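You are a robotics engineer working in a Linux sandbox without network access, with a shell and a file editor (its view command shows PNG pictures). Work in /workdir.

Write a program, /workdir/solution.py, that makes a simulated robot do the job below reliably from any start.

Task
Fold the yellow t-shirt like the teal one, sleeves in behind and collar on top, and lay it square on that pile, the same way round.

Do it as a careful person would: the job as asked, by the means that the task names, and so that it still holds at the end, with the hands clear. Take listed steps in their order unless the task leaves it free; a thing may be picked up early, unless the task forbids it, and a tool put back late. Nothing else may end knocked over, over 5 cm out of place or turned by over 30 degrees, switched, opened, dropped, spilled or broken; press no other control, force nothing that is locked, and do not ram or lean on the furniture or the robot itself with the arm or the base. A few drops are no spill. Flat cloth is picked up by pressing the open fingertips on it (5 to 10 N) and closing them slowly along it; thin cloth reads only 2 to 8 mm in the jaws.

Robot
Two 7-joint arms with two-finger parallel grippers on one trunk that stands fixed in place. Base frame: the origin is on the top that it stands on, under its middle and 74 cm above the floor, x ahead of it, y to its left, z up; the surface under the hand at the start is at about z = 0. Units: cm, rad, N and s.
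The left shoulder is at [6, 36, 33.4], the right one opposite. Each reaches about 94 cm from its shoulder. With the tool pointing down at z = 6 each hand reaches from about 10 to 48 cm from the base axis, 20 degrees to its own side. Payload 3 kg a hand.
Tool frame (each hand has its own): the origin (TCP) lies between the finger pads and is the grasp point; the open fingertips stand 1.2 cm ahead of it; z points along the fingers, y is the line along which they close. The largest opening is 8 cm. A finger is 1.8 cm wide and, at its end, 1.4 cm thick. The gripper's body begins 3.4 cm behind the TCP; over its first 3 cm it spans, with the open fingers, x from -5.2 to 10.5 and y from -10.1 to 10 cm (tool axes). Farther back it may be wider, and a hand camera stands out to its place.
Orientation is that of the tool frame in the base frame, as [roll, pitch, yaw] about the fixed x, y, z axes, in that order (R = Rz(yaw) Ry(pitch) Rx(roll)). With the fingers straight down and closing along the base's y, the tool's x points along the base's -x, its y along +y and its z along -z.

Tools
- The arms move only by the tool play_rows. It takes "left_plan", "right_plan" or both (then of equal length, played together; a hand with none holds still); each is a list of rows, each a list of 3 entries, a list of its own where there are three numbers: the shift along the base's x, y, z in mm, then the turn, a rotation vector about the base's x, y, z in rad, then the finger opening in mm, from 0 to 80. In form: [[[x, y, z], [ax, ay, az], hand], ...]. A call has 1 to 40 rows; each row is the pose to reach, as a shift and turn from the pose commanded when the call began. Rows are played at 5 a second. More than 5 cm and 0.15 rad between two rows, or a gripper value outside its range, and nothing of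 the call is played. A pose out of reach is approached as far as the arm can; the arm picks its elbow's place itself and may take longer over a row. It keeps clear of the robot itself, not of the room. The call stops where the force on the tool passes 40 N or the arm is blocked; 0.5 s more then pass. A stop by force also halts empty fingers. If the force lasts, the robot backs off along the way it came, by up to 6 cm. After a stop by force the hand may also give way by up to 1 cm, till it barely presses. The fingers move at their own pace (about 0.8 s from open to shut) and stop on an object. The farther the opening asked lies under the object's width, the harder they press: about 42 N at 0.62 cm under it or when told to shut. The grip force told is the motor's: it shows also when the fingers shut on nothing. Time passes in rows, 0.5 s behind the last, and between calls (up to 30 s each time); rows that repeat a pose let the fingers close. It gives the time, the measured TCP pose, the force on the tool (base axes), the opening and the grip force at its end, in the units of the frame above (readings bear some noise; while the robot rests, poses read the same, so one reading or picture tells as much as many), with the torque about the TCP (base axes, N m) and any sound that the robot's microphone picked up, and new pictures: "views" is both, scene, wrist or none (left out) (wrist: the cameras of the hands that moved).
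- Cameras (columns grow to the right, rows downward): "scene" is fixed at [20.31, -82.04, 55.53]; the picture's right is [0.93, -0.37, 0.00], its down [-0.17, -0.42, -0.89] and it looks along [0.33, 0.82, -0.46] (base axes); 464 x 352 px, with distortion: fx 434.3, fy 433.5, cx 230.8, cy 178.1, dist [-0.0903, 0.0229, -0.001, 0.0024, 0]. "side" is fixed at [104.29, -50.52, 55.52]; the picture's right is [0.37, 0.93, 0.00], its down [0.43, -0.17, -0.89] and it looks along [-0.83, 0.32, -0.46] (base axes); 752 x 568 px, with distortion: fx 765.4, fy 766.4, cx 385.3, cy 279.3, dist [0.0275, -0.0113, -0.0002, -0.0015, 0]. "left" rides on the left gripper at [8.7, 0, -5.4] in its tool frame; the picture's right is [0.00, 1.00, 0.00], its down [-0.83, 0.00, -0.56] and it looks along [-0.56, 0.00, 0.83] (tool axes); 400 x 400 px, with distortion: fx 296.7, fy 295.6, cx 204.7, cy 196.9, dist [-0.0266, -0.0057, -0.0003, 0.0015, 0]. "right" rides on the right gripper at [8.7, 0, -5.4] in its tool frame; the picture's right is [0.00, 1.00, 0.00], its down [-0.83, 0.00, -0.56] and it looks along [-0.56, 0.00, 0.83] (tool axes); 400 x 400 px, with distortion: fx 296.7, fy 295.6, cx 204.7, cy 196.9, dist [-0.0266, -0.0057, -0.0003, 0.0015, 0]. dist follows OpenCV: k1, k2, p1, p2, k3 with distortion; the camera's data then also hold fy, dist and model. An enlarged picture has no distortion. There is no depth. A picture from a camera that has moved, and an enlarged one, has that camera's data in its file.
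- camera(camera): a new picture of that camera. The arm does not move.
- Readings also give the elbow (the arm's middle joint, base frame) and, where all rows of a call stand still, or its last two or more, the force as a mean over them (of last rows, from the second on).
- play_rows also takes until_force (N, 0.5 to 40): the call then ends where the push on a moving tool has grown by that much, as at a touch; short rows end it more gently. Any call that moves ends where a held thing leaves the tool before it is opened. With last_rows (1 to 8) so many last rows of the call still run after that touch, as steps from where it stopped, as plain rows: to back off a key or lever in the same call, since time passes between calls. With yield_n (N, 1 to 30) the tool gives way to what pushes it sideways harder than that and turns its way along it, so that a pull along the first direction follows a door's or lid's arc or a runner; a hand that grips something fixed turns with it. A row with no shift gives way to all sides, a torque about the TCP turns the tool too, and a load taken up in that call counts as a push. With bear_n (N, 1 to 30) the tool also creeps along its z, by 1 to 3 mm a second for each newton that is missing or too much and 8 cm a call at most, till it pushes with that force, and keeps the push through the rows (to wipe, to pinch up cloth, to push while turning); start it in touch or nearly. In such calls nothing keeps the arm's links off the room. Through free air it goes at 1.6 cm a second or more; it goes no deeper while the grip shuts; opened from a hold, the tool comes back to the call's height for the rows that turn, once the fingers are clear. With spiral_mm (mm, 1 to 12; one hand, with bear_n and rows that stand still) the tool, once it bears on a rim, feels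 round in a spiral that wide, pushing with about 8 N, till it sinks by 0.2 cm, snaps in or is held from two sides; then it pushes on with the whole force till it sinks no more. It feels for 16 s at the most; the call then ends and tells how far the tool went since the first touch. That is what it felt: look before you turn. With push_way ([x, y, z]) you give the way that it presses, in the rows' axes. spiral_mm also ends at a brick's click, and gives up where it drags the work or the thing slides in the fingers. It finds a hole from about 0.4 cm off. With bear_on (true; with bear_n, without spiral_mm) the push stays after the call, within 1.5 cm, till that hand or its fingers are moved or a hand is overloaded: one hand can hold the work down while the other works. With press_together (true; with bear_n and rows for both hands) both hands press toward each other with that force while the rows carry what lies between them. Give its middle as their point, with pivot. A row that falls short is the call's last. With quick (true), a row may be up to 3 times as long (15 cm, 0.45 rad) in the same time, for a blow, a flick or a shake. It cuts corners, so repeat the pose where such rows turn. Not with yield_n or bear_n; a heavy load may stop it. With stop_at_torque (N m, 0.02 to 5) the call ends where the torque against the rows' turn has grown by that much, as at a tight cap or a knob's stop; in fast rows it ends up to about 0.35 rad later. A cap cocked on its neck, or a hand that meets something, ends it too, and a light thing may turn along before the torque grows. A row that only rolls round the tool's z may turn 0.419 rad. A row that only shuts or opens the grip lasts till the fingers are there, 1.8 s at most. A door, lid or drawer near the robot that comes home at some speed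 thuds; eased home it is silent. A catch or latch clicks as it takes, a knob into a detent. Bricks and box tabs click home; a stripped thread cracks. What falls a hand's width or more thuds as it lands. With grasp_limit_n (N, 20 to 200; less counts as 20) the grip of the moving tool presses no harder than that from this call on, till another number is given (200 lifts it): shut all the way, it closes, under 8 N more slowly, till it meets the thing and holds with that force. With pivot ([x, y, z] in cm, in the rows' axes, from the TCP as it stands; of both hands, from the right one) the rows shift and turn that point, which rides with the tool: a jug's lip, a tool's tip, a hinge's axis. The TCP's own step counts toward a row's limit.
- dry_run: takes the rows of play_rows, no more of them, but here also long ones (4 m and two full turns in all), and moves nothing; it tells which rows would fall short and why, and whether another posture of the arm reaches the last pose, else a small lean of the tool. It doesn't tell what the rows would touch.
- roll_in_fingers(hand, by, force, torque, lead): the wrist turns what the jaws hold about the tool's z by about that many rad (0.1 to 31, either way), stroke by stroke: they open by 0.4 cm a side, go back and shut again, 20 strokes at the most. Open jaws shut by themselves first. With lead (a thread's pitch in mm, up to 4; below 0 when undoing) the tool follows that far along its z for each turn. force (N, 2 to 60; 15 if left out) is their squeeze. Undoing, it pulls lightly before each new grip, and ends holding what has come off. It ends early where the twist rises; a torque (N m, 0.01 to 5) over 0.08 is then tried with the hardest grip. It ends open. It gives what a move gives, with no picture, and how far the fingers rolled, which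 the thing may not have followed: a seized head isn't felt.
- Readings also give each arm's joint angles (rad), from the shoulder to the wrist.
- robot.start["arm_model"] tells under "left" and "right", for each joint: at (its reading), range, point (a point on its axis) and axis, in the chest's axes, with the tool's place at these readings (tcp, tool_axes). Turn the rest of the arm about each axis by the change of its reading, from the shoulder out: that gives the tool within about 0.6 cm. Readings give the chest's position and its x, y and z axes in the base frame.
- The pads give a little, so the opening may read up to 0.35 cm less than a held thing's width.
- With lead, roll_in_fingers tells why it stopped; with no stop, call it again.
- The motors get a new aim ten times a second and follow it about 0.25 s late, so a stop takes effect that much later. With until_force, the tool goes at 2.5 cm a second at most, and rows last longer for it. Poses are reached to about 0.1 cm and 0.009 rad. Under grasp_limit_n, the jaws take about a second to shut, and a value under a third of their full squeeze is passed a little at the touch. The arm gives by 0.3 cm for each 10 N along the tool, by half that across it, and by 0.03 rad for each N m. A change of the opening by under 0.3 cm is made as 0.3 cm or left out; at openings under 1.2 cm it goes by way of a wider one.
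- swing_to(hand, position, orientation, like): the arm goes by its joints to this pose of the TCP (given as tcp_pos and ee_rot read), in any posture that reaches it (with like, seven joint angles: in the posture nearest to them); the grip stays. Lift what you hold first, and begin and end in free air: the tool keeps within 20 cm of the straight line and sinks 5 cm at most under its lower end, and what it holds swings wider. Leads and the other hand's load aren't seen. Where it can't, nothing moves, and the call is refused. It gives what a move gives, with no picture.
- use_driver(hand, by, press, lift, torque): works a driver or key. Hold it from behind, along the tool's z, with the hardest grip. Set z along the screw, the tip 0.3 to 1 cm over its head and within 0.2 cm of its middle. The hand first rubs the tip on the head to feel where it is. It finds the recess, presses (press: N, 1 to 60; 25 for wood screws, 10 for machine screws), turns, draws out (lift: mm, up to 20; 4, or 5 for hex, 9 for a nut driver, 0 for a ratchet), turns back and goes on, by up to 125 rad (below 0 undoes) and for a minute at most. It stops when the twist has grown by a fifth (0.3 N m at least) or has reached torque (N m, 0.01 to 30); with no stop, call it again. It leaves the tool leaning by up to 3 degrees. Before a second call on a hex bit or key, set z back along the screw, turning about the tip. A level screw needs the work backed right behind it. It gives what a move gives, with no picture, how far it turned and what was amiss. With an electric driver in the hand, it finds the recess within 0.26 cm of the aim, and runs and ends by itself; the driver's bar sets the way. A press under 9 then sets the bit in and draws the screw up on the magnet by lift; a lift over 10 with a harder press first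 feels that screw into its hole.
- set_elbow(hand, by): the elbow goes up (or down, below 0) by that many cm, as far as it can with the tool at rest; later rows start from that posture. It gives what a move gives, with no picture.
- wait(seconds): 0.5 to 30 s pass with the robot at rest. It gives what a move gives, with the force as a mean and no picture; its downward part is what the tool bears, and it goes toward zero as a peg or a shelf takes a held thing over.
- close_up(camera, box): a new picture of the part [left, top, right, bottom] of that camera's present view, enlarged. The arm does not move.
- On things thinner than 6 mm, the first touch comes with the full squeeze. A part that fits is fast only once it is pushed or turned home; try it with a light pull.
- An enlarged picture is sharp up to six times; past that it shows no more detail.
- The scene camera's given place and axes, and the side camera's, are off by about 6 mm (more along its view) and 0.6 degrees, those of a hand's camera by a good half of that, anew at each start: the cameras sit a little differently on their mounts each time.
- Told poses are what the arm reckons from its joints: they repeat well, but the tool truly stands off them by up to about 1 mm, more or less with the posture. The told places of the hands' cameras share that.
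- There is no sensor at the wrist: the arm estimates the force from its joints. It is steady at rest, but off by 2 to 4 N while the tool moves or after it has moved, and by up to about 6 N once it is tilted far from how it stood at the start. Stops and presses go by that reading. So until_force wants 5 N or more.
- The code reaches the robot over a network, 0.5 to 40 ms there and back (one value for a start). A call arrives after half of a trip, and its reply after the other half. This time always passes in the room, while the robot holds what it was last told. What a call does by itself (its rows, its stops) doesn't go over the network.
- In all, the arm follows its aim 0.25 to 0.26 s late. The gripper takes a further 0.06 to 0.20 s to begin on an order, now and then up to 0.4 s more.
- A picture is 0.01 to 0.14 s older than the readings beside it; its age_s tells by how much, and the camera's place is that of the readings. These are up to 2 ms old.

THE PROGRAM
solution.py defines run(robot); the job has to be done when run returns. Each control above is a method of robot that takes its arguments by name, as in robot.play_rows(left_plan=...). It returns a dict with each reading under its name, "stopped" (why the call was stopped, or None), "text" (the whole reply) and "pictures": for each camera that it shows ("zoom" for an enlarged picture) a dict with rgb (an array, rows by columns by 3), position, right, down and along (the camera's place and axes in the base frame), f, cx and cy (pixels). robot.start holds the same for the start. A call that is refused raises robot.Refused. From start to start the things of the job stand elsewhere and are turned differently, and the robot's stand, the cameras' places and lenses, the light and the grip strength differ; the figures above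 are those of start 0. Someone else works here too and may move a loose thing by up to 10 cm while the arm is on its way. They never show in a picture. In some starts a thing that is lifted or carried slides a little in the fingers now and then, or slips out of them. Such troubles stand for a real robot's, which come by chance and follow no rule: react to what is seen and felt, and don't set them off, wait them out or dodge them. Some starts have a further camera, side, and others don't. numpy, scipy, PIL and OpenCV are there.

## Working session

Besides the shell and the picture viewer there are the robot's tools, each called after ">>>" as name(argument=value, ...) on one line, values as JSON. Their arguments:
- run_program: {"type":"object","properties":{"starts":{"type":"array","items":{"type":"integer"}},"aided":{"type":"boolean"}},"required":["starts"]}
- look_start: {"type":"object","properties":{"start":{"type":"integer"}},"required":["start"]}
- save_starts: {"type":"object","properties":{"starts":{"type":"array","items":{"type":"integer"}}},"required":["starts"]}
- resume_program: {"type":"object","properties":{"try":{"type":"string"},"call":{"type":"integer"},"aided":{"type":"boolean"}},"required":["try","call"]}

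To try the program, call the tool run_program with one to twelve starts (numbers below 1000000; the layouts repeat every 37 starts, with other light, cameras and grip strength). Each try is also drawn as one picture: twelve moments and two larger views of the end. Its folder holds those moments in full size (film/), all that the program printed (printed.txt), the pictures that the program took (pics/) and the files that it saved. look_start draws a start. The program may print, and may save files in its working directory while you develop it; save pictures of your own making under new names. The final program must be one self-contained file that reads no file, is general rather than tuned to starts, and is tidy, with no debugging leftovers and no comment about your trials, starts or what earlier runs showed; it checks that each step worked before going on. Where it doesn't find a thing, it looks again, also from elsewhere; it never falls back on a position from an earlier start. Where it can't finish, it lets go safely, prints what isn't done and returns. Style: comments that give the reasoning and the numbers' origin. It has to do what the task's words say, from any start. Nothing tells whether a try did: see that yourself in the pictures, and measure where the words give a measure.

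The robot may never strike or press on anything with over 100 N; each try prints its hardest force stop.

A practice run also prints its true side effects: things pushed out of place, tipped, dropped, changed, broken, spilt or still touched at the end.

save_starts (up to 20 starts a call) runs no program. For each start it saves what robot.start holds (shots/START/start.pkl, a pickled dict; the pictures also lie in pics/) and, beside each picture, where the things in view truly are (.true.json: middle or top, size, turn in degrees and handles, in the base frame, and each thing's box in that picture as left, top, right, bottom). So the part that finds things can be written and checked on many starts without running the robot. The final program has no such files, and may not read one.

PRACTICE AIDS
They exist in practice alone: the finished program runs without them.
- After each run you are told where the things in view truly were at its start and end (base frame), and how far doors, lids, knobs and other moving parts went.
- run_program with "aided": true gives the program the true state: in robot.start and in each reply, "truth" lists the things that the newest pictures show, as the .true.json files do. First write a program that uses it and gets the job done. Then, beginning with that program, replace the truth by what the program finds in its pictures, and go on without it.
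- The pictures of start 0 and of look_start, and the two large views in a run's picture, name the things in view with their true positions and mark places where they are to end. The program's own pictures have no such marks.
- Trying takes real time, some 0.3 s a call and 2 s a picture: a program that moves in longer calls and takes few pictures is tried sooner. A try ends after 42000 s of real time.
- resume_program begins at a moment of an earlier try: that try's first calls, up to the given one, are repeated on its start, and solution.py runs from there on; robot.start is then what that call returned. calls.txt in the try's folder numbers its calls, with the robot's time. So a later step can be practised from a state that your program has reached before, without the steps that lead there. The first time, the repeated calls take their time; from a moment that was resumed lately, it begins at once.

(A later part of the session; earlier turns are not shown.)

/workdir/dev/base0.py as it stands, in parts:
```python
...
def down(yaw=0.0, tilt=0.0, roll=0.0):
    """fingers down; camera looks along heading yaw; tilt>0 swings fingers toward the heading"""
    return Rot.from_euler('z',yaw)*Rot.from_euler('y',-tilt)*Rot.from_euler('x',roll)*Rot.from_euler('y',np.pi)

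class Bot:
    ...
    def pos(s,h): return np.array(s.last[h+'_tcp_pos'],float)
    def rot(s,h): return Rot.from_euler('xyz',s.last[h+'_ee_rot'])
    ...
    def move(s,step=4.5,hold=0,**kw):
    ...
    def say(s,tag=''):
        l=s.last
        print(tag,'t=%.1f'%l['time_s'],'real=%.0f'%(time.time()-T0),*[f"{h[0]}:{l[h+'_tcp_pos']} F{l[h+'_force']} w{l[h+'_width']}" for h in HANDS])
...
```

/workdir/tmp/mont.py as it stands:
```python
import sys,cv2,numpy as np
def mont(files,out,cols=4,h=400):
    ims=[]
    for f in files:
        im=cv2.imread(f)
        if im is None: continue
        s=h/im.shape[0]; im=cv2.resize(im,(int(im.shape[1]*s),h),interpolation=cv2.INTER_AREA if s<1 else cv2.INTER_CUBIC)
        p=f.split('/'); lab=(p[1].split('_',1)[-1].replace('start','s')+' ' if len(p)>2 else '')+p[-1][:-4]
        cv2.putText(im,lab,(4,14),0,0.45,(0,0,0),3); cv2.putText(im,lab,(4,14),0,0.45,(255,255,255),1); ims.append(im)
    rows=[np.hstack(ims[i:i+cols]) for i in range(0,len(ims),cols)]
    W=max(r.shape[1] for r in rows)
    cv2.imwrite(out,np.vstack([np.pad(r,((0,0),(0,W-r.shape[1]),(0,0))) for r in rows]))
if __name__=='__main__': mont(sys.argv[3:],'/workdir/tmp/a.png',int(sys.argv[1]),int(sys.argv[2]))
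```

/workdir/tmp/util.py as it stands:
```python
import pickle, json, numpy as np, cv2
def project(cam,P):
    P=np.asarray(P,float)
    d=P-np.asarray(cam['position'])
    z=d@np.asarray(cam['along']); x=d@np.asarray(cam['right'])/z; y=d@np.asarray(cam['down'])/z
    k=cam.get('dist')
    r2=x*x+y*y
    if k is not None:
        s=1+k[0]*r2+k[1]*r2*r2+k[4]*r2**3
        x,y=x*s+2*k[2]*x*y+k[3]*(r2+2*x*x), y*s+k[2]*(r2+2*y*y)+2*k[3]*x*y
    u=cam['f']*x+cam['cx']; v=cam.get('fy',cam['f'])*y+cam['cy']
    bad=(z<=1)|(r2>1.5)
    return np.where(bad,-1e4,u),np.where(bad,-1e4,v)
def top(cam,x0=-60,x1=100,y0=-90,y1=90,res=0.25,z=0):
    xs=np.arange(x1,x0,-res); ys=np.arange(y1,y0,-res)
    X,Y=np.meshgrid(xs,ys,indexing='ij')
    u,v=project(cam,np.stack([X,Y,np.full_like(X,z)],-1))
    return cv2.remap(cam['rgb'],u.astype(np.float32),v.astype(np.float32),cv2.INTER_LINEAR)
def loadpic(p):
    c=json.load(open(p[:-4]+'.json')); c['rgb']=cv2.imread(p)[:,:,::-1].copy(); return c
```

>>> run_program(starts=[0,7,11,19], aided=true)

```text
start 0: the program ran to its end; ended at 13 s after 7 calls; force stops 1, the hardest at 44 N; side effects: child tee is still touched; picture: runs/005_start0/film.png
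truly, at the start (base frame, cm): yellow t-shirt middle [46.7, -24.5, 2.8], its own corners (two of the hem, then the upper outer ends) [[40.4, -26.3, 0.2], [47.5, -32.2, 0.2], [51.5, -32.9, 0.1], [38.7, -19.8, 0.1]], the middle of its top edge [56.3, -21.0, 0.2], 21% lying open; folded teal t-shirt middle [27.4, -47.6, 3.1], turned -47.0 degrees; folded white t-shirt middle [27.2, -47.6, 1.0], turned -50.0 degrees
truly, at the end (base frame, cm): yellow t-shirt middle [42.2, -12.1, 62.3], its own corners (two of the hem, then the upper outer ends) [[47.8, -12.4, 55.3], [49.3, -12.4, 61.5], [36.4, -12.4, 43.8], [42.5, -16.4, 68.3]], the middle of its top edge [42.6, -8.3, 51.2], 12% lying open
wall 09:57:31
 t=2.6 real=9 l:[23.33, 19.08, 47.47] F[-0.2, -0.6, -0.4] w8.01 r:[39.9, -23.03, 12.16] F[0.9, -0.5, 1.1] w4.5
stopped stopped in row 5 (right hand): the force on the tool passed its limit at 44 N (the readings are from after the stop); the commanded pose is now the measured one
 t=4.6 real=96 l:[23.34, 19.11, 47.51] F[-0.2, -0.4, -0.2] w8.01 r:[39.41, -20.21, 2.01] F[2.7, -4.3, 6.1] w4.5
 t=6.3 real=178 l:[23.33, 19.11, 47.51] F[-0.3, -0.4, -0.1] w8.01 r:[39.37, -20.25, 2.15] F[2.5, -0.8, 2.8] w0.72
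 t=10.4 real=287 l:[23.34, 19.11, 47.5] F[0.0, -0.1, 0.4] w8.01 r:[41.92, -15.0, 72.0] F[0.9, -2.0, 1.1] w0.69
[{'name': 'yellow t-shirt', 'centre': [45.3, -14.8, 62.7], 'corners': [[53.0, -18.7, 61.9], [46.7, -8.6, 46.5], [40.6, -7.4, 52.3], [40.7, -22.2, 66.4]], 'top_z': 73.2, 'own_corners': [[46.0, -20.0, 55.6], [46.0, -21.7, 61.7], [45.0, -8.9, 44.4], [40.9, -15.9, 68.5]], 'lies_open': 0.12, 'neck': [49.1, -14.7, 51.8]}]
 t=12.9 real=346 l:[23.34, 19.11, 47.51] F[0.0, -0.1, 0.4] w8.01 r:[42.0, -15.04, 71.98] F[2.3, -2.0, 1.5] w0.63
[{'name': 'yellow t-shirt', 'centre': [42.2, -12.1, 62.3], 'corners': [[49.0, -17.5, 66.1], [47.1, -5.0, 61.4], [36.1, -10.7, 45.8], [34.5, -16.4, 51.7]], 'top_z': 73.2, 'own_corners': [[47.8, -12.3, 55.3], [49.3, -12.4, 61.5], [36.3, -12.4, 43.8], [42.5, -16.4, 68.3]], 'lies_open': 0.12, 'neck': [42.6, -8.3, 51.2]}]
 t=12.9 real=348 l:[23.34, 19.11, 47.51] F[0.0, -0.1, 0.4] w8.01 r:[42.0, -15.04, 71.98] F[2.3, -2.0, 1.5] w0.63
wall 10:03:19

start 7: the program ran to its end; ended at 13 s after 7 calls; force stops 1, the hardest at 40 N; side effects: child tee is still touched; picture: runs/005_start7/film.png
truly, at the start (base frame, cm): yellow t-shirt middle [46.3, -26.9, 2.8], its own corners (two of the hem, then the upper outer ends) [[40.1, -29.1, 0.2], [47.5, -34.5, 0.2], [51.5, -35.0, 0.1], [37.9, -22.7, 0.1]], the middle of its top edge [55.6, -22.8, 0.2], 20% lying open; folded teal t-shirt middle [28.9, -46.3, 3.1], turned -41.0 degrees; folded white t-shirt middle [28.6, -45.8, 1.0], turned -43.0 degrees
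truly, at the end (base frame, cm): yellow t-shirt middle [42.0, -18.4, 56.6], its own corners (two of the hem, then the upper outer ends) [[40.3, -17.9, 34.6], [42.3, -20.9, 38.5], [44.7, -13.0, 56.5], [38.7, -14.4, 49.3]], the middle of its top edge [42.1, -14.6, 70.6], 10% lying open
wall 09:57:33
 t=3.2 real=10 l:[23.9, 18.63, 47.33] F[1.9, -4.7, -2.8] w8.01 r:[53.29, -24.67, 12.31] F[-0.6, 0.6, -2.2] w4.51
stopped stopped in row 5 (right hand): the force on the tool passed its limit at 40 N (the readings are from after the stop); the commanded pose is now the measured one
 t=4.8 real=66 l:[23.91, 18.63, 47.36] F[0.1, -3.7, -3.0] w8.01 r:[55.15, -23.06, 1.6] F[-3.9, -1.1, 1.3] w4.49
 t=6.4 real=152 l:[23.9, 18.63, 47.35] F[0.2, -3.8, -3.1] w8.01 r:[55.2, -23.07, 1.65] F[-2.5, -0.2, 1.5] w0.49
 t=10.7 real=271 l:[23.91, 18.63, 47.35] F[-0.6, -3.0, -1.6] w8.01 r:[41.91, -15.03, 71.86] F[-2.3, -1.0, -1.9] w0.48
[{'name': 'yellow t-shirt', 'centre': [38.6, -15.2, 57.3], 'corners': [[45.3, -15.3, 70.9], [37.5, -8.5, 38.3], [31.3, -15.7, 41.1], [38.2, -23.5, 58.3]], 'top_z': 73.7, 'own_corners': [[39.4, -13.5, 35.4], [36.2, -15.5, 39.2], [43.4, -18.2, 56.7], [42.9, -12.0, 50.1]], 'lies_open': 0.11, 'neck': [42.6, -15.0, 70.5]}]
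 t=13.2 real=319 l:[23.91, 18.63, 47.35] F[-0.6, -3.0, -1.6] w8.01 r:[42.03, -15.02, 71.97] F[-1.7, -3.1, -3.3] w0.44
[{'name': 'yellow t-shirt', 'centre': [42.0, -18.4, 56.6], 'corners': [[42.9, -26.0, 40.4], [50.0, -18.3, 57.7], [42.8, -11.6, 71.0], [35.3, -20.3, 37.5]], 'top_z': 73.4, 'own_corners': [[40.3, -17.9, 34.6], [42.3, -20.9, 38.5], [44.7, -13.0, 56.5], [38.7, -14.4, 49.3]], 'lies_open': 0.1, 'neck': [42.1, -14.6, 70.6]}]
 t=13.2 real=321 l:[23.91, 18.63, 47.35] F[-0.6, -3.0, -1.6] w8.01 r:[42.03, -15.02, 71.97] F[-1.7, -3.1, -3.3] w0.44
wall 10:02:54

start 11: the program ran to its end; ended at 13 s after 7 calls; force stops 0; side effects: child tee is still touched; picture: runs/005_start11/film.png
truly, at the start (base frame, cm): yellow t-shirt middle [43.7, -23.0, 2.8], its own corners (two of the hem, then the upper outer ends) [[37.8, -25.9, 0.2], [45.8, -30.4, 0.2], [49.9, -30.4, 0.1], [34.9, -19.8, 0.1]], the middle of its top edge [52.4, -17.8, 0.2], 21% lying open; folded teal t-shirt middle [25.7, -44.3, 3.1], turned -46.0 degrees; folded white t-shirt middle [25.4, -44.3, 1.0], turned -48.0 degrees
truly, at the end (base frame, cm): yellow t-shirt middle [42.2, -15.5, 52.4], its own corners (two of the hem, then the upper outer ends) [[47.6, -15.2, 53.3], [47.6, -10.9, 61.4], [43.6, -5.2, 40.5], [48.3, -21.6, 35.9]], the middle of its top edge [35.4, -17.1, 37.2], 13% lying open
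wall 09:57:28
 t=3.1 real=10 l:[23.94, 19.13, 47.59] F[1.0, -0.8, -0.7] w8.0 r:[43.81, -25.47, 12.09] F[0.3, 0.8, 0.6] w4.0
 t=4.5 real=47 l:[23.93, 19.11, 47.58] F[0.7, -0.4, -0.6] w8.0 r:[43.66, -23.06, 5.06] F[0.0, 1.0, 0.7] w4.0
 t=6.2 real=138 l:[23.93, 19.11, 47.57] F[0.8, -0.5, -0.4] w8.0 r:[43.66, -23.07, 5.06] F[0.1, 1.2, 0.9] w0.34
 t=10.2 real=233 l:[23.93, 19.11, 47.57] F[0.9, -0.3, -0.9] w8.0 r:[41.99, -14.99, 72.0] F[-0.1, 1.3, -1.4] w0.32
[{'name': 'yellow t-shirt', 'centre': [41.2, -15.0, 52.5], 'corners': [[36.6, -23.6, 44.9], [52.4, -15.8, 40.9], [40.2, -5.2, 38.9], [32.4, -14.5, 37.5]], 'top_z': 72.0, 'own_corners': [[42.2, -20.5, 53.3], [46.6, -19.9, 61.4], [51.1, -16.6, 40.3], [34.9, -20.8, 36.0]], 'lies_open': 0.13, 'neck': [39.2, -8.3, 37.3]}]
 t=12.9 real=276 l:[23.93, 19.11, 47.57] F[0.8, -0.2, -0.8] w8.0 r:[42.06, -15.03, 72.01] F[-1.3, 0.6, -0.4] w0.3
[{'name': 'yellow t-shirt', 'centre': [42.2, -15.5, 52.4], 'corners': [[43.0, -23.8, 37.0], [50.9, -20.5, 44.9], [42.7, -3.9, 41.1], [32.3, -15.9, 38.8]], 'top_z': 72.0, 'own_corners': [[47.6, -15.2, 53.3], [47.6, -10.9, 61.4], [43.6, -5.1, 40.5], [48.2, -21.6, 35.9]], 'lies_open': 0.13, 'neck': [35.4, -17.1, 37.2]}]
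 t=12.9 real=277 l:[23.93, 19.11, 47.57] F[0.8, -0.2, -0.8] w8.0 r:[42.06, -15.03, 72.01] F[-1.3, 0.6, -0.4] w0.3
wall 10:02:06

start 19: the program ran to its end; ended at 14 s after 7 calls; force stops 1, the hardest at 40 N; side effects: child tee is still touched; picture: runs/005_start19/film.png
truly, at the start (base frame, cm): yellow t-shirt middle [45.4, -22.0, 2.8], its own corners (two of the hem, then the upper outer ends) [[38.9, -23.0, 0.2], [45.1, -29.8, 0.2], [49.0, -31.0, 0.1], [38.0, -16.4, 0.1]], the middle of its top edge [55.3, -19.7, 0.2], 21% lying open; folded teal t-shirt middle [27.0, -46.5, 3.1], turned -45.0 degrees; folded white t-shirt middle [26.7, -46.4, 1.0], turned -47.0 degrees
truly, at the end (base frame, cm): yellow t-shirt middle [41.0, -16.8, 46.8], its own corners (two of the hem, then the upper outer ends) [[36.4, -19.6, 24.3], [44.4, -22.2, 41.0], [42.1, -14.5, 71.2], [43.8, -13.5, 26.8]], the middle of its top edge [44.4, -22.2, 49.5], 9% lying open
wall 09:57:36
 t=3.3 real=12 l:[23.24, 19.45, 47.74] F[-0.7, -2.3, -0.8] w8.01 r:[48.81, -30.57, 9.97] F[-1.2, 0.8, 0.8] w4.51
stopped stopped in row 4 (right hand): the force on the tool passed its limit at 40 N (the readings are from after the stop); the commanded pose is now the measured one
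 t=4.8 real=58 l:[23.25, 19.46, 47.74] F[-1.8, -3.3, 0.4] w8.01 r:[48.87, -30.46, 1.47] F[-0.6, -0.3, 4.0] w4.49
 t=6.9 real=145 l:[23.24, 19.44, 47.74] F[-1.8, -3.2, 0.5] w8.01 r:[48.88, -30.48, 1.48] F[-0.3, 1.2, 3.5] w0.35
 t=11.2 real=248 l:[23.25, 19.43, 47.74] F[-0.6, -1.1, 0.4] w8.01 r:[41.95, -15.05, 71.92] F[-0.5, -1.1, 1.4] w0.33
[{'name': 'yellow t-shirt', 'centre': [39.3, -14.4, 47.4], 'corners': [[41.4, -20.7, 44.3], [45.6, -12.2, 32.2], [34.5, -9.8, 32.0], [36.1, -21.8, 35.2]], 'top_z': 72.9, 'own_corners': [[34.7, -17.0, 25.3], [39.9, -19.9, 41.7], [42.6, -15.0, 71.2], [42.5, -11.6, 27.3]], 'lies_open': 0.09, 'neck': [39.4, -19.2, 49.4]}]
 t=14.1 real=295 l:[23.25, 19.44, 47.74] F[-0.6, -1.1, 0.4] w8.01 r:[42.02, -14.98, 71.97] F[0.1, -0.2, -1.5] w0.33
[{'name': 'yellow t-shirt', 'centre': [41.0, -16.8, 46.8], 'corners': [[47.1, -21.8, 44.6], [46.7, -13.0, 31.8], [35.8, -13.2, 31.2], [35.6, -21.4, 26.9]], 'top_z': 73.0, 'own_corners': [[36.4, -19.6, 24.3], [44.5, -22.2, 41.0], [42.1, -14.5, 71.2], [43.8, -13.5, 26.8]], 'lies_open': 0.09, 'neck': [44.4, -22.2, 49.5]}]
 t=14.1 real=297 l:[23.25, 19.44, 47.74] F[-0.6, -1.1, 0.4] w8.01 r:[42.02, -14.98, 71.97] F[0.1, -0.2, -1.5] w0.33
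wall 10:02:32
```

```bash
cd /workdir; ls runs/005_start0/pics | grep png | tr '\n' ' '; F=""; for s in 0 7 11 19; do P=runs/005_start$s/pics; F="$F $(ls $P/*_right.png | sed -n 2,3p) $(ls $P/*_left.png | tail -2)"; done; python3 tmp/mont.py 4 380 $F
```

```text
000_left.png 000_right.png 000_scene.png 000_side.png 001_left.png 001_right.png 003_right.png 006_left.png 009_left.png 
```

View /workdir/tmp/a.png

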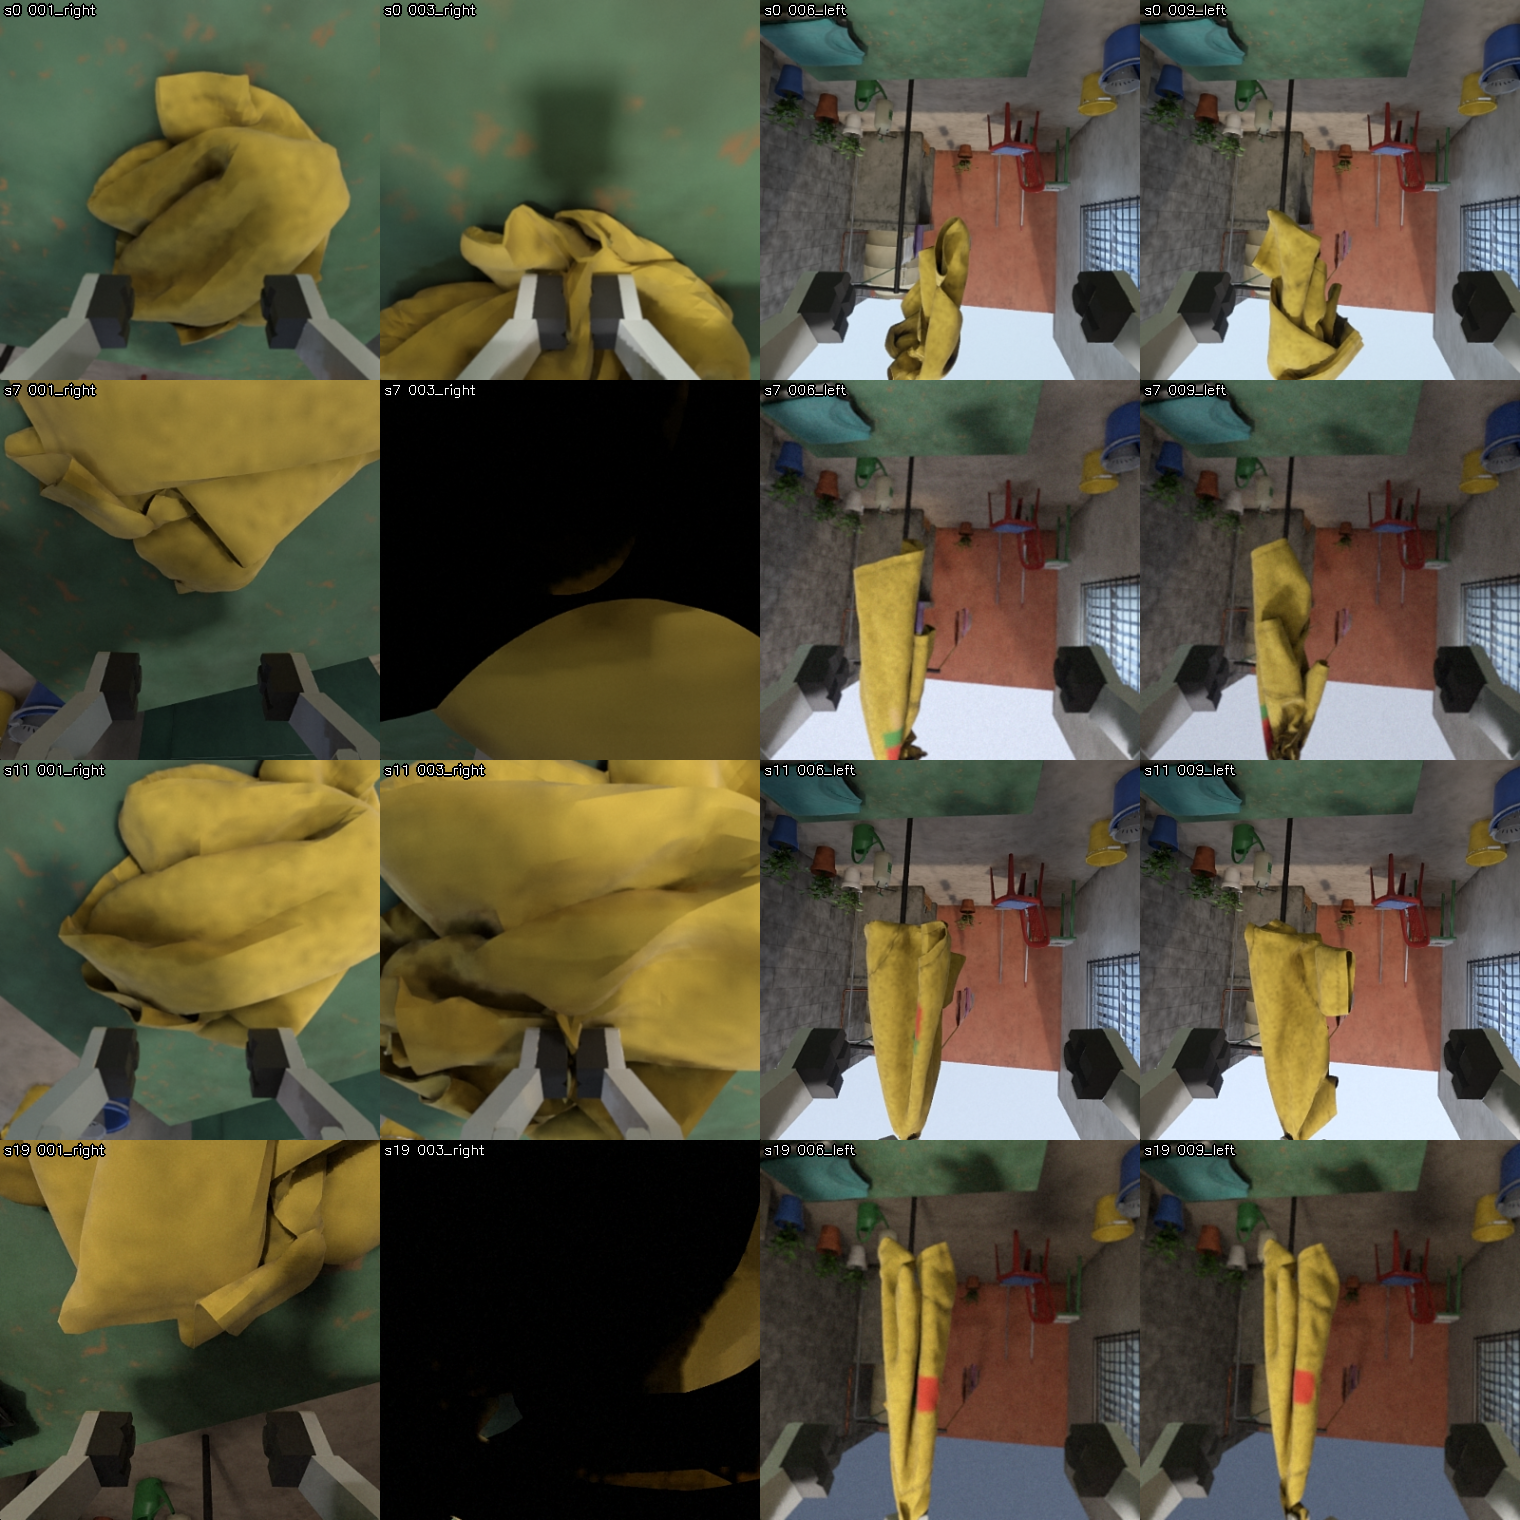

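```bash
cd /workdir
cat dev/base0.py > solution.py; cat >> solution.py <<'E'
def campose(p,yaw,lean):
    r=down(yaw,lean-0.594); return np.array(p,float)-r.apply([8.7,0,-5.4]),r
def run(robot):
    b=Bot(robot)
    b.move(left=campose([33,24,72],0,0.1),right=campose([33,-24,72],0,0.1),views='both',hold=1)
    robot.camera(camera='side') if 'side' in robot.start['pictures'] else None
    b.move(left=campose([25,22,72],0.3,-0.6),right=campose([25,-22,72],-0.3,-0.6),views='wrist',hold=1)
    b.say()
E
```

```text
(no output)
```

>>> run_program(starts=[1,2,3,4,5,6,8,9,10,13,21,31], aided=true)

```text
start 1: the program ran to its end; ended at 5 s after 3 calls; force stops 0; side effects: none; picture: runs/006_start1/film.png
truly, at the start (base frame, cm): yellow t-shirt middle [27.6, 32.4, 2.8], its own corners (two of the hem, then the upper outer ends) [[31.4, 27.1, 0.2], [34.7, 35.6, 0.2], [34.1, 39.6, 0.1], [25.8, 23.3, 0.1]], the middle of its top edge [21.2, 40.4, 0.2], 21% lying open; folded teal t-shirt middle [50.1, 17.4, 3.1], turned 53.0 degrees; folded white t-shirt middle [49.6, 16.8, 1.0], turned 50.0 degrees
truly, at the end (base frame, cm): yellow t-shirt middle [27.6, 32.4, 2.8], its own corners (two of the hem, then the upper outer ends) [[31.4, 27.1, 0.2], [34.7, 35.6, 0.2], [34.1, 39.6, 0.1], [25.8, 23.3, 0.1]], the middle of its top edge [21.2, 40.4, 0.2], 21% lying open
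 t=5.1 real=27 l:[23.32, 21.43, 61.94] F[1.3, 1.1, -0.5] w7.99 r:[23.27, -21.48, 61.87] F[0.4, -1.6, -2.3] w7.99

start 2: the program ran to its end; ended at 5 s after 3 calls; force stops 0; side effects: none; picture: runs/006_start2/film.png
truly, at the start (base frame, cm): yellow t-shirt middle [25.2, 30.7, 2.8], its own corners (two of the hem, then the upper outer ends) [[27.8, 24.7, 0.2], [32.8, 32.3, 0.2], [33.0, 36.4, 0.1], [21.6, 22.2, 0.1]], the middle of its top edge [20.6, 39.8, 0.2], 21% lying open; folded teal t-shirt middle [43.6, 10.8, 3.1], turned 43.0 degrees; folded white t-shirt middle [43.6, 10.7, 1.0], turned 40.0 degrees
truly, at the end (base frame, cm): yellow t-shirt middle [25.2, 30.7, 2.8], its own corners (two of the hem, then the upper outer ends) [[27.8, 24.7, 0.2], [32.8, 32.3, 0.2], [33.0, 36.4, 0.1], [21.6, 22.2, 0.1]], the middle of its top edge [20.6, 39.8, 0.2], 21% lying open
 t=5.0 real=21 l:[23.32, 21.44, 61.9] F[-0.9, 2.3, 2.5] w8.01 r:[23.23, -21.48, 61.96] F[0.2, 0.5, 0.5] w8.01

start 3: the program ran to its end; ended at 5 s after 3 calls; force stops 0; side effects: none; picture: runs/006_start3/film.png
truly, at the start (base frame, cm): yellow t-shirt middle [49.6, -27.9, 2.8], its own corners (two of the hem, then the upper outer ends) [[44.3, -31.7, 0.2], [52.9, -34.9, 0.2], [57.0, -34.2, 0.1], [40.4, -26.2, 0.1]], the middle of its top edge [57.4, -21.3, 0.2], 21% lying open; folded teal t-shirt middle [33.9, -52.0, 3.1], turned -48.0 degrees; folded white t-shirt middle [33.8, -52.1, 1.0], turned -51.0 degrees
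truly, at the end (base frame, cm): yellow t-shirt middle [49.6, -27.9, 2.8], its own corners (two of the hem, then the upper outer ends) [[44.3, -31.7, 0.2], [52.9, -34.9, 0.2], [57.0, -34.2, 0.1], [40.4, -26.2, 0.1]], the middle of its top edge [57.4, -21.3, 0.2], 21% lying open
 t=5.0 real=24 l:[23.27, 21.54, 61.98] F[1.0, 0.7, -3.0] w8.0 r:[23.25, -21.47, 61.95] F[-2.3, -1.7, 1.1] w8.0

start 4: the program ran to its end; ended at 5 s after 3 calls; force stops 0; side effects: none; picture: runs/006_start4/film.png
truly, at the start (base frame, cm): yellow t-shirt middle [37.7, -17.4, 2.8], its own corners (two of the hem, then the upper outer ends) [[32.4, -21.1, 0.2], [40.9, -24.4, 0.2], [44.9, -23.8, 0.1], [28.6, -15.6, 0.1]], the middle of its top edge [45.6, -11.0, 0.2], 21% lying open; folded teal t-shirt middle [26.1, -46.5, 3.1], turned -44.0 degrees; folded white t-shirt middle [25.8, -46.4, 1.0], turned -47.0 degrees
truly, at the end (base frame, cm): yellow t-shirt middle [37.7, -17.4, 2.8], its own corners (two of the hem, then the upper outer ends) [[32.4, -21.1, 0.2], [40.9, -24.4, 0.2], [44.9, -23.8, 0.1], [28.6, -15.6, 0.1]], the middle of its top edge [45.6, -11.0, 0.2], 21% lying open
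 t=5.1 real=27 l:[23.26, 21.44, 61.95] F[-0.2, 1.2, 1.0] w8.0 r:[23.38, -21.49, 61.92] F[0.5, -0.9, -2.5] w8.0

start 5: the program ran to its end; ended at 5 s after 3 calls; force stops 0; side effects: none; picture: runs/006_start5/film.png
truly, at the start (base frame, cm): yellow t-shirt middle [32.6, 47.5, 2.8], its own corners (two of the hem, then the upper outer ends) [[35.8, 41.8, 0.2], [39.9, 50.0, 0.2], [39.6, 54.1, 0.1], [30.0, 38.5, 0.1]], the middle of its top edge [26.9, 55.9, 0.2], 20% lying open; folded teal t-shirt middle [57.5, 30.2, 3.1], turned 50.0 degrees; folded white t-shirt middle [57.1, 29.8, 1.0], turned 47.0 degrees
truly, at the end (base frame, cm): yellow t-shirt middle [32.6, 47.5, 2.8], its own corners (two of the hem, then the upper outer ends) [[35.8, 41.8, 0.2], [39.9, 50.0, 0.2], [39.6, 54.1, 0.1], [30.0, 38.5, 0.1]], the middle of its top edge [26.9, 55.9, 0.2], 20% lying open
 t=5.1 real=21 l:[23.23, 21.39, 62.03] F[0.1, 0.1, 0.0] w8.01 r:[23.31, -21.43, 61.94] F[0.7, -2.4, -0.8] w8.01

start 6: the program ran to its end; ended at 5 s after 3 calls; force stops 0; side effects: none; picture: runs/006_start6/film.png
truly, at the start (base frame, cm): yellow t-shirt middle [32.5, 49.1, 2.8], its own corners (two of the hem, then the upper outer ends) [[36.4, 43.9, 0.2], [39.4, 52.6, 0.2], [38.7, 56.6, 0.1], [31.0, 39.9, 0.1]], the middle of its top edge [25.8, 56.8, 0.2], 20% lying open; folded teal t-shirt middle [58.5, 31.6, 3.1], turned 48.0 degrees; folded white t-shirt middle [58.2, 31.2, 1.0], turned 45.0 degrees
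truly, at the end (base frame, cm): yellow t-shirt middle [32.5, 49.1, 2.8], its own corners (two of the hem, then the upper outer ends) [[36.4, 43.9, 0.2], [39.4, 52.6, 0.2], [38.7, 56.6, 0.1], [31.0, 39.9, 0.1]], the middle of its top edge [25.8, 56.8, 0.2], 20% lying open
 t=4.7 real=25 l:[23.38, 21.5, 62.04] F[1.5, -0.6, -1.0] w8.01 r:[23.33, -21.5, 61.92] F[1.8, -3.6, -2.9] w8.01

start 8: the program ran to its end; ended at 5 s after 3 calls; force stops 0; side effects: none; picture: runs/006_start8/film.png
truly, at the start (base frame, cm): yellow t-shirt middle [28.3, 37.1, 2.8], its own corners (two of the hem, then the upper outer ends) [[33.0, 32.5, 0.2], [34.7, 41.6, 0.2], [33.3, 45.4, 0.1], [28.2, 27.8, 0.1]], the middle of its top edge [20.5, 43.8, 0.2], 20% lying open; folded teal t-shirt middle [46.7, 14.3, 3.1], turned 51.0 degrees; folded white t-shirt middle [46.2, 13.8, 1.0], turned 48.0 degrees
truly, at the end (base frame, cm): yellow t-shirt middle [28.3, 37.1, 2.8], its own corners (two of the hem, then the upper outer ends) [[33.0, 32.5, 0.2], [34.7, 41.6, 0.2], [33.3, 45.4, 0.1], [28.2, 27.8, 0.1]], the middle of its top edge [20.5, 43.8, 0.2], 20% lying open
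 t=5.1 real=30 l:[23.32, 21.47, 61.92] F[6.7, -2.5, -2.2] w7.99 r:[23.3, -21.43, 61.94] F[-0.2, 0.8, 0.6] w7.99

start 9: the program ran to its end; ended at 5 s after 3 calls; force stops 0; side effects: none; picture: runs/006_start9/film.png
truly, at the start (base frame, cm): yellow t-shirt middle [45.4, -25.2, 2.8], its own corners (two of the hem, then the upper outer ends) [[41.4, -30.5, 0.2], [50.6, -30.9, 0.2], [54.2, -29.1, 0.1], [36.1, -26.4, 0.1]], the middle of its top edge [50.9, -16.7, 0.2], 20% lying open; folded teal t-shirt middle [32.4, -50.9, 3.1], turned -46.0 degrees; folded white t-shirt middle [32.2, -50.9, 1.0], turned -49.0 degrees
truly, at the end (base frame, cm): yellow t-shirt middle [45.4, -25.2, 2.8], its own corners (two of the hem, then the upper outer ends) [[41.4, -30.5, 0.2], [50.6, -30.9, 0.2], [54.2, -29.1, 0.1], [36.1, -26.4, 0.1]], the middle of its top edge [50.9, -16.7, 0.2], 20% lying open
 t=5.2 real=20 l:[23.25, 21.42, 61.91] F[-2.6, 0.5, 0.2] w7.99 r:[23.24, -21.5, 61.95] F[2.2, 1.2, 0.4] w7.99

start 10: the program ran to its end; ended at 5 s after 3 calls; force stops 0; side effects: none; picture: runs/006_start10/film.png
truly, at the start (base frame, cm): yellow t-shirt middle [36.5, 50.5, 2.8], its own corners (two of the hem, then the upper outer ends) [[37.0, 43.9, 0.2], [44.2, 49.7, 0.2], [45.7, 53.4, 0.1], [30.3, 43.5, 0.1]], the middle of its top edge [35.0, 60.5, 0.2], 20% lying open; folded teal t-shirt middle [52.2, 26.6, 3.1], turned 55.0 degrees; folded white t-shirt middle [51.6, 25.9, 1.0], turned 53.0 degrees
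truly, at the end (base frame, cm): yellow t-shirt middle [36.5, 50.5, 2.8], its own corners (two of the hem, then the upper outer ends) [[37.0, 43.9, 0.2], [44.2, 49.7, 0.2], [45.7, 53.4, 0.1], [30.3, 43.5, 0.1]], the middle of its top edge [35.0, 60.5, 0.2], 20% lying open
 t=5.0 real=19 l:[23.32, 21.47, 61.98] F[3.3, 0.2, 5.1] w7.99 r:[23.29, -21.54, 61.93] F[2.9, 1.7, 0.8] w7.99

start 13: the program ran to its end; ended at 5 s after 3 calls; force stops 0; side effects: none; picture: runs/006_start13/film.png
truly, at the start (base frame, cm): yellow t-shirt middle [30.2, 34.6, 2.8], its own corners (two of the hem, then the upper outer ends) [[33.5, 29.0, 0.2], [37.5, 37.3, 0.2], [37.1, 41.3, 0.1], [27.7, 25.6, 0.1]], the middle of its top edge [24.4, 42.9, 0.2], 21% lying open; folded teal t-shirt middle [45.7, 11.0, 3.1], turned 49.0 degrees; folded white t-shirt middle [45.3, 10.6, 1.0], turned 47.0 degrees
truly, at the end (base frame, cm): yellow t-shirt middle [30.2, 34.6, 2.8], its own corners (two of the hem, then the upper outer ends) [[33.5, 29.0, 0.2], [37.5, 37.3, 0.2], [37.1, 41.3, 0.1], [27.7, 25.6, 0.1]], the middle of its top edge [24.4, 42.9, 0.2], 21% lying open
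 t=5.0 real=20 l:[23.31, 21.45, 61.89] F[2.6, -1.4, -3.1] w7.99 r:[23.32, -21.38, 62.01] F[-0.6, 0.9, 3.6] w7.99

start 21: the program ran to its end; ended at 5 s after 3 calls; force stops 0; side effects: none; picture: runs/006_start21/film.png
truly, at the start (base frame, cm): yellow t-shirt middle [21.5, 14.1, 2.8], its own corners (two of the hem, then the upper outer ends) [[28.0, 13.6, 0.2], [23.4, 21.6, 0.2], [19.9, 23.6, 0.1], [27.4, 6.9, 0.1]], the middle of its top edge [11.3, 14.1, 0.2], 21% lying open; folded teal t-shirt middle [48.4, 26.8, 3.1], turned 94.0 degrees; folded white t-shirt middle [48.4, 26.2, 1.0], turned 92.0 degrees
truly, at the end (base frame, cm): yellow t-shirt middle [21.5, 14.1, 2.8], its own corners (two of the hem, then the upper outer ends) [[28.0, 13.6, 0.2], [23.4, 21.6, 0.2], [19.9, 23.6, 0.1], [27.4, 6.9, 0.1]], the middle of its top edge [11.3, 14.1, 0.2], 21% lying open
 t=4.9 real=26 l:[23.21, 21.47, 61.96] F[0.1, 1.3, 0.2] w8.01 r:[23.28, -21.46, 61.91] F[-0.1, 4.2, -0.1] w8.01

start 31: the program ran to its end; ended at 5 s after 3 calls; force stops 0; side effects: none; picture: runs/006_start31/film.png
truly, at the start (base frame, cm): yellow t-shirt middle [36.8, -24.4, 2.8], its own corners (two of the hem, then the upper outer ends) [[30.7, -26.7, 0.2], [38.2, -32.0, 0.2], [42.2, -32.4, 0.1], [28.4, -20.3, 0.1]], the middle of its top edge [46.0, -20.1, 0.2], 21% lying open; folded teal t-shirt middle [24.1, -49.0, 3.1], turned -39.0 degrees; folded white t-shirt middle [23.7, -48.5, 1.0], turned -42.0 degrees
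truly, at the end (base frame, cm): yellow t-shirt middle [36.8, -24.4, 2.8], its own corners (two of the hem, then the upper outer ends) [[30.7, -26.7, 0.2], [38.2, -32.0, 0.2], [42.2, -32.4, 0.1], [28.4, -20.3, 0.1]], the middle of its top edge [46.0, -20.1, 0.2], 21% lying open
 t=5.0 real=20 l:[23.25, 21.44, 61.9] F[2.4, -6.4, -1.2] w8.0 r:[23.31, -21.46, 61.87] F[0.4, 0.2, -0.9] w8.0
```

```bash
cd /workdir; ls runs/006_start1/pics | grep png| tr '\n' ' '; cat > tmp/t2.py <<'E'
from util import *
import glob
out=[]
for s in [1,2,3,4,5,6,8,9,10,13,21,31]:
    P=f'../runs/006_start{s}/pics/'
    L=sorted(glob.glob(P+'*_left.png'))[1:]; R=sorted(glob.glob(P+'*_right.png'))[1:]
    acc=None
    res=0.42
    for f in [L[0],R[0],L[1],R[1]]:
        t=top(loadpic(f),x0=-70,x1=90,y0=-80,y1=80,res=res).astype(float)
        g=((t[...,1]>t[...,0]*1.1)&(t[...,1]>t[...,2]*1.03))|((t[...,0]>t[...,2]*2)&(t[...,1]>t[...,2]*1.8))
        if acc is None: acc=t; have=g
        else:
            m=(~have&g)|(acc.sum(-1)==0); acc[m]=t[m]; have|=g
    im=acc.astype(np.uint8)
    for x in range(-60,100,20): cv2.line(im,(0,int((90-x)/res)),(1000,int((90-x)/res)),(200,200,200) if x else (255,0,0),1)
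    for y in range(-80,90,20): cv2.line(im,(int((80-y)/res),0),(int((80-y)/res),1000),(200,200,200) if y else (255,0,0),1)
    cv2.putText(im,f'{s}',(5,20),0,0.7,(255,0,0),2)
    out.append(im)
cv2.imwrite('b.png',np.vstack([np.hstack(out[i:i+4]) for i in (0,4,8)])[:,:,::-1])
E
cd tmp; python3 t2.py; cd ..; python3 tmp/mont.py 4 380 $(for s in 2 9; do ls runs/006_start$s/pics/*_{left,right}.png | grep -v 000_; done)
```

```text
000_left.png 000_right.png 000_scene.png 000_side.png 001_left.png 001_right.png 001_scene.png 002_side.png 003_left.png 003_right.png 
```

View /workdir/tmp/b.png

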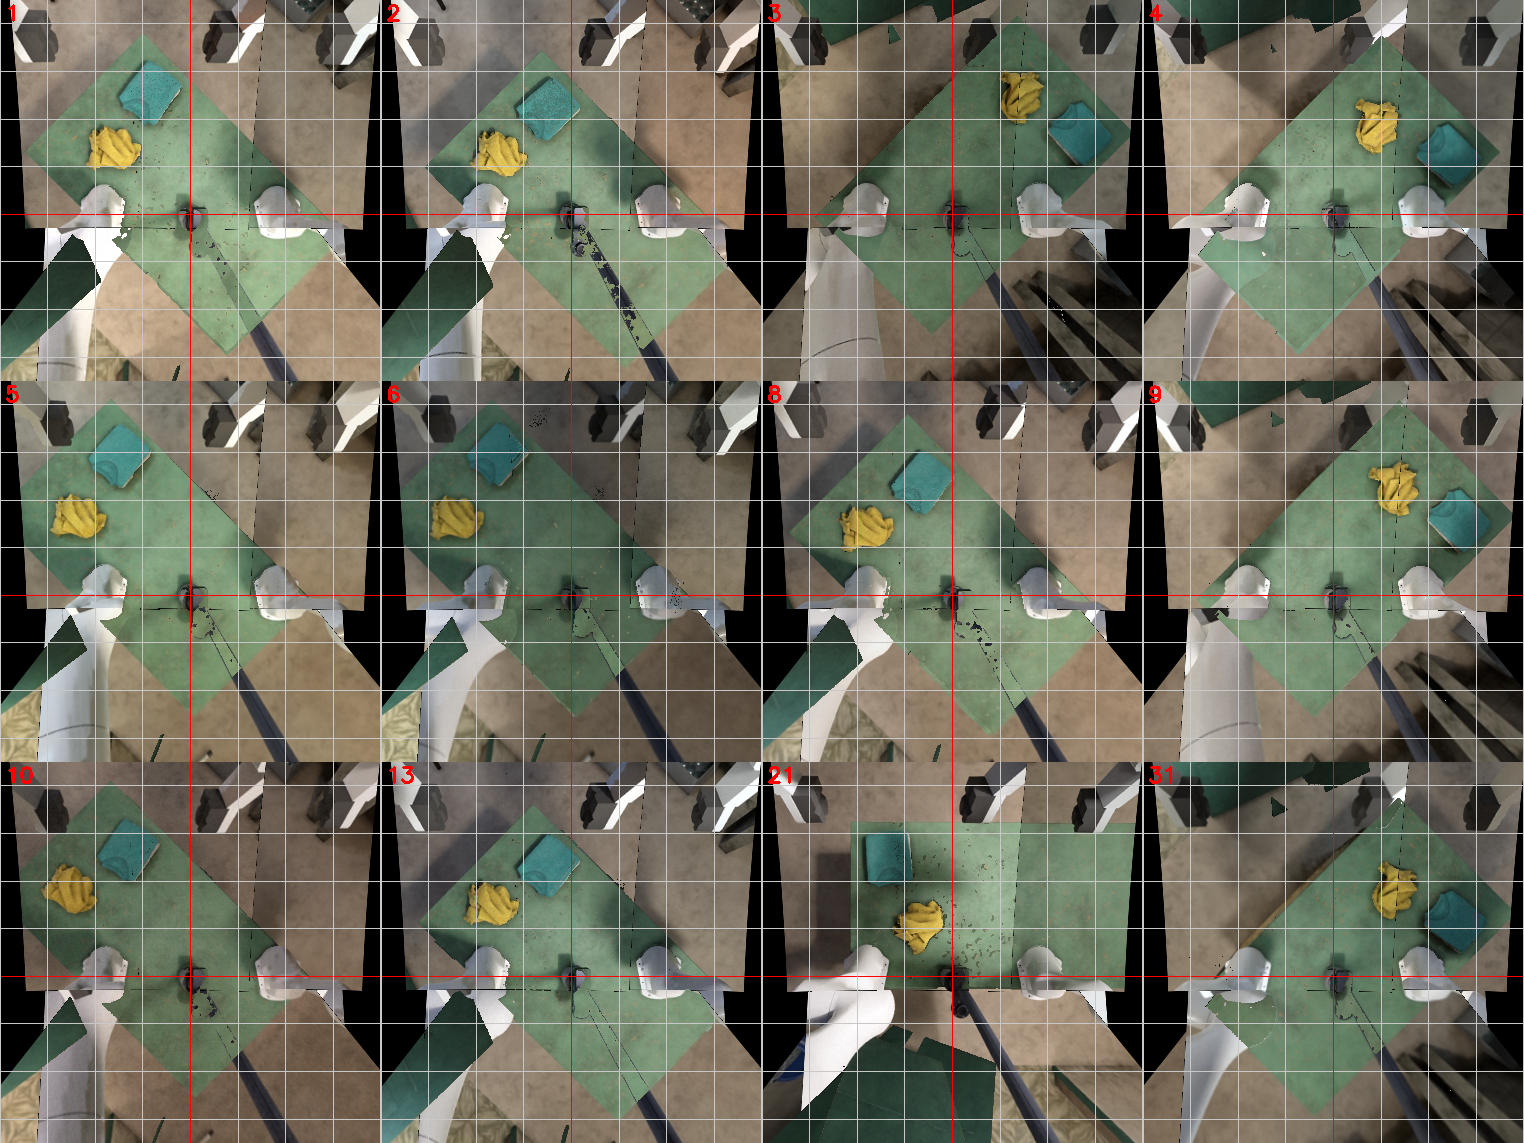

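View /workdir/tmp/a.png

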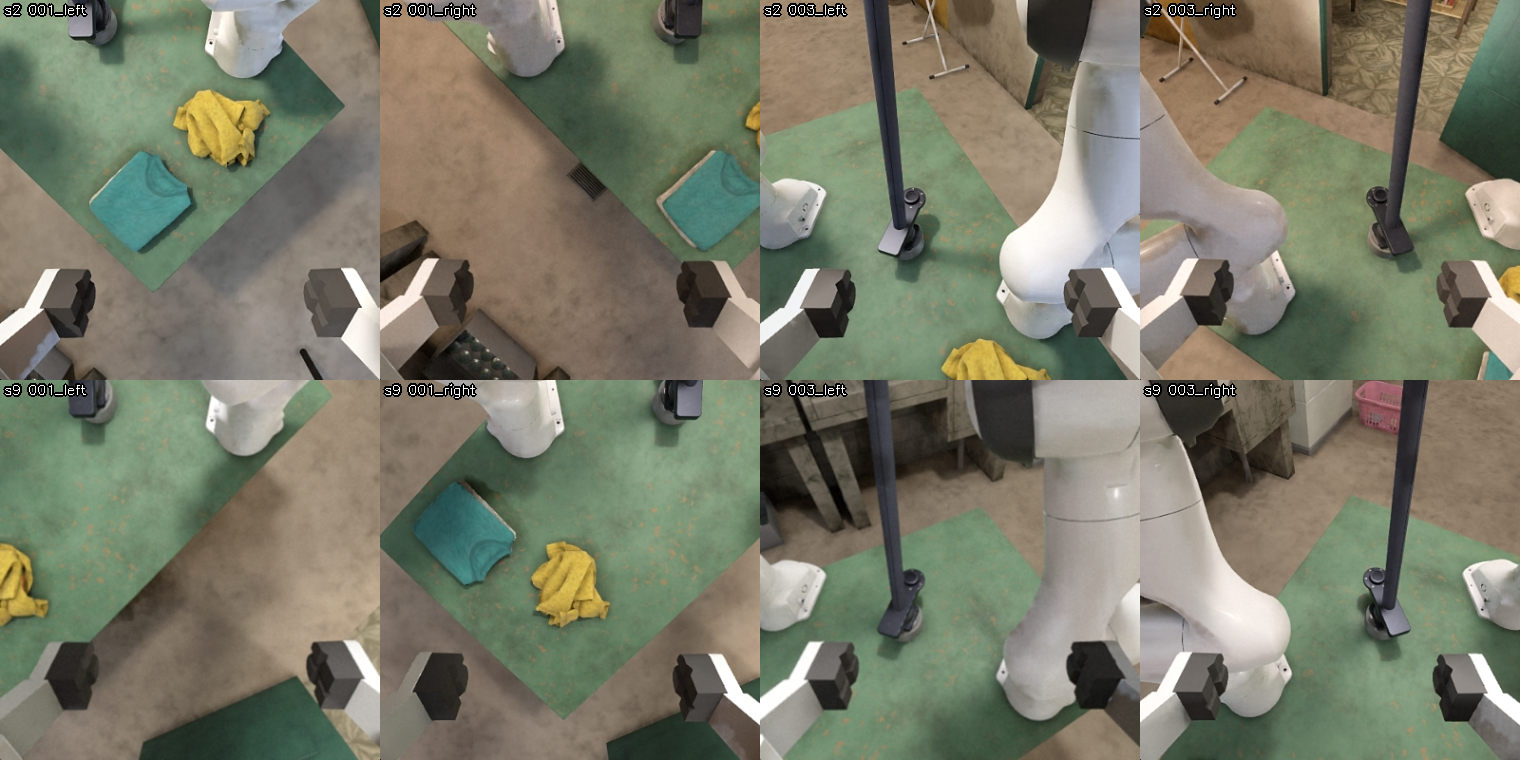

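```bash
cd /workdir
cat dev/base0.py > solution.py; cat >> solution.py <<'E'
def run(robot):
    s=int(os.getcwd().split('start')[-1]); k=(s-21)//37
    b=Bot(robot); f=open('dry.txt','w')
    b.move(left=([40,22,25],down(0)),right=([40,-22,25],down(0)),hold=1)
    def rows(h,poses):
        return [[((np.array(p,float)-b.pos(h))*10).tolist(),(r*b.rot(h).inv()).as_rotvec().tolist(),40] for p,r in poses]
    def dry(tag,**kw):
        try: t=robot.dry_run(**{h+'_plan':rows(h,v) for h,v in kw.items()})['text']
        except robot.Refused as e: t='REF '+str(e)
        f.write(tag+' :: '+t.replace('\n',' | ')+'\n'); f.flush()
    if k==0:
        b.move(left=([35,45,35],down(0)))
        for ang in (0.5,):
          for tilt in (0,-0.3,-0.55,-0.8):
            for rel in (0,1.57,-1.57):
              for d in (30,27,24,21,18,15,12):
                p=[6+d*np.cos(ang),-36+d*np.sin(ang),1.5]
                r=down(ang,tilt)*Rot.from_euler('z',-rel)
                dry(f'near tilt={tilt} rel={rel} d={d}',right=[(p,r)])
    if k==1:
        b.move(right=([25,-65,45],down(0)))
        for yaw in (0,-0.8,-1.57,-2.4):
          for y in (0,-10,-20):
            for x in (20,16,13,10,7):
                dry(f'post yaw={yaw} x={x} y={y}',left=[([35,y,15],down(yaw)),([x,y,8],down(yaw)),([x,y,1.5],down(yaw))])
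    if k==2:
        for cx,cy in ((38,0),(38,-30)):
          for a in (0,0.8,-0.8,1.57):
            for tilt in (0,0.3):
              for d in (22,19,17,15,13,11):
                u=np.array([-np.sin(a),np.cos(a),0]); c=np.array([cx,cy,3])
                dry(f'pair c={cx},{cy} a={a} tilt={tilt} d={d}',left=[(c+u*20+[0,0,10],down(a-1.57,tilt)),(c+u*d/2,down(a-1.57,tilt))],right=[(c-u*20+[10,0,10],down(a+1.57,tilt)),(c-u*d/2,down(a+1.57,tilt))])
    if k==3:
        b.move(left=([35,45,35],down(0)))
        for tilt in (0,0.3,0.55):
            for z in (1.5,30,50,70):
              for d in (65,70,75,80,85,90):
                ang=0.3; p=[6+d*np.cos(ang),-36+d*np.sin(ang),z]
                dry(f'far tilt={tilt} z={z} d={d}',right=[(p,down(ang,tilt))])
E
```

```text
(no output)
```

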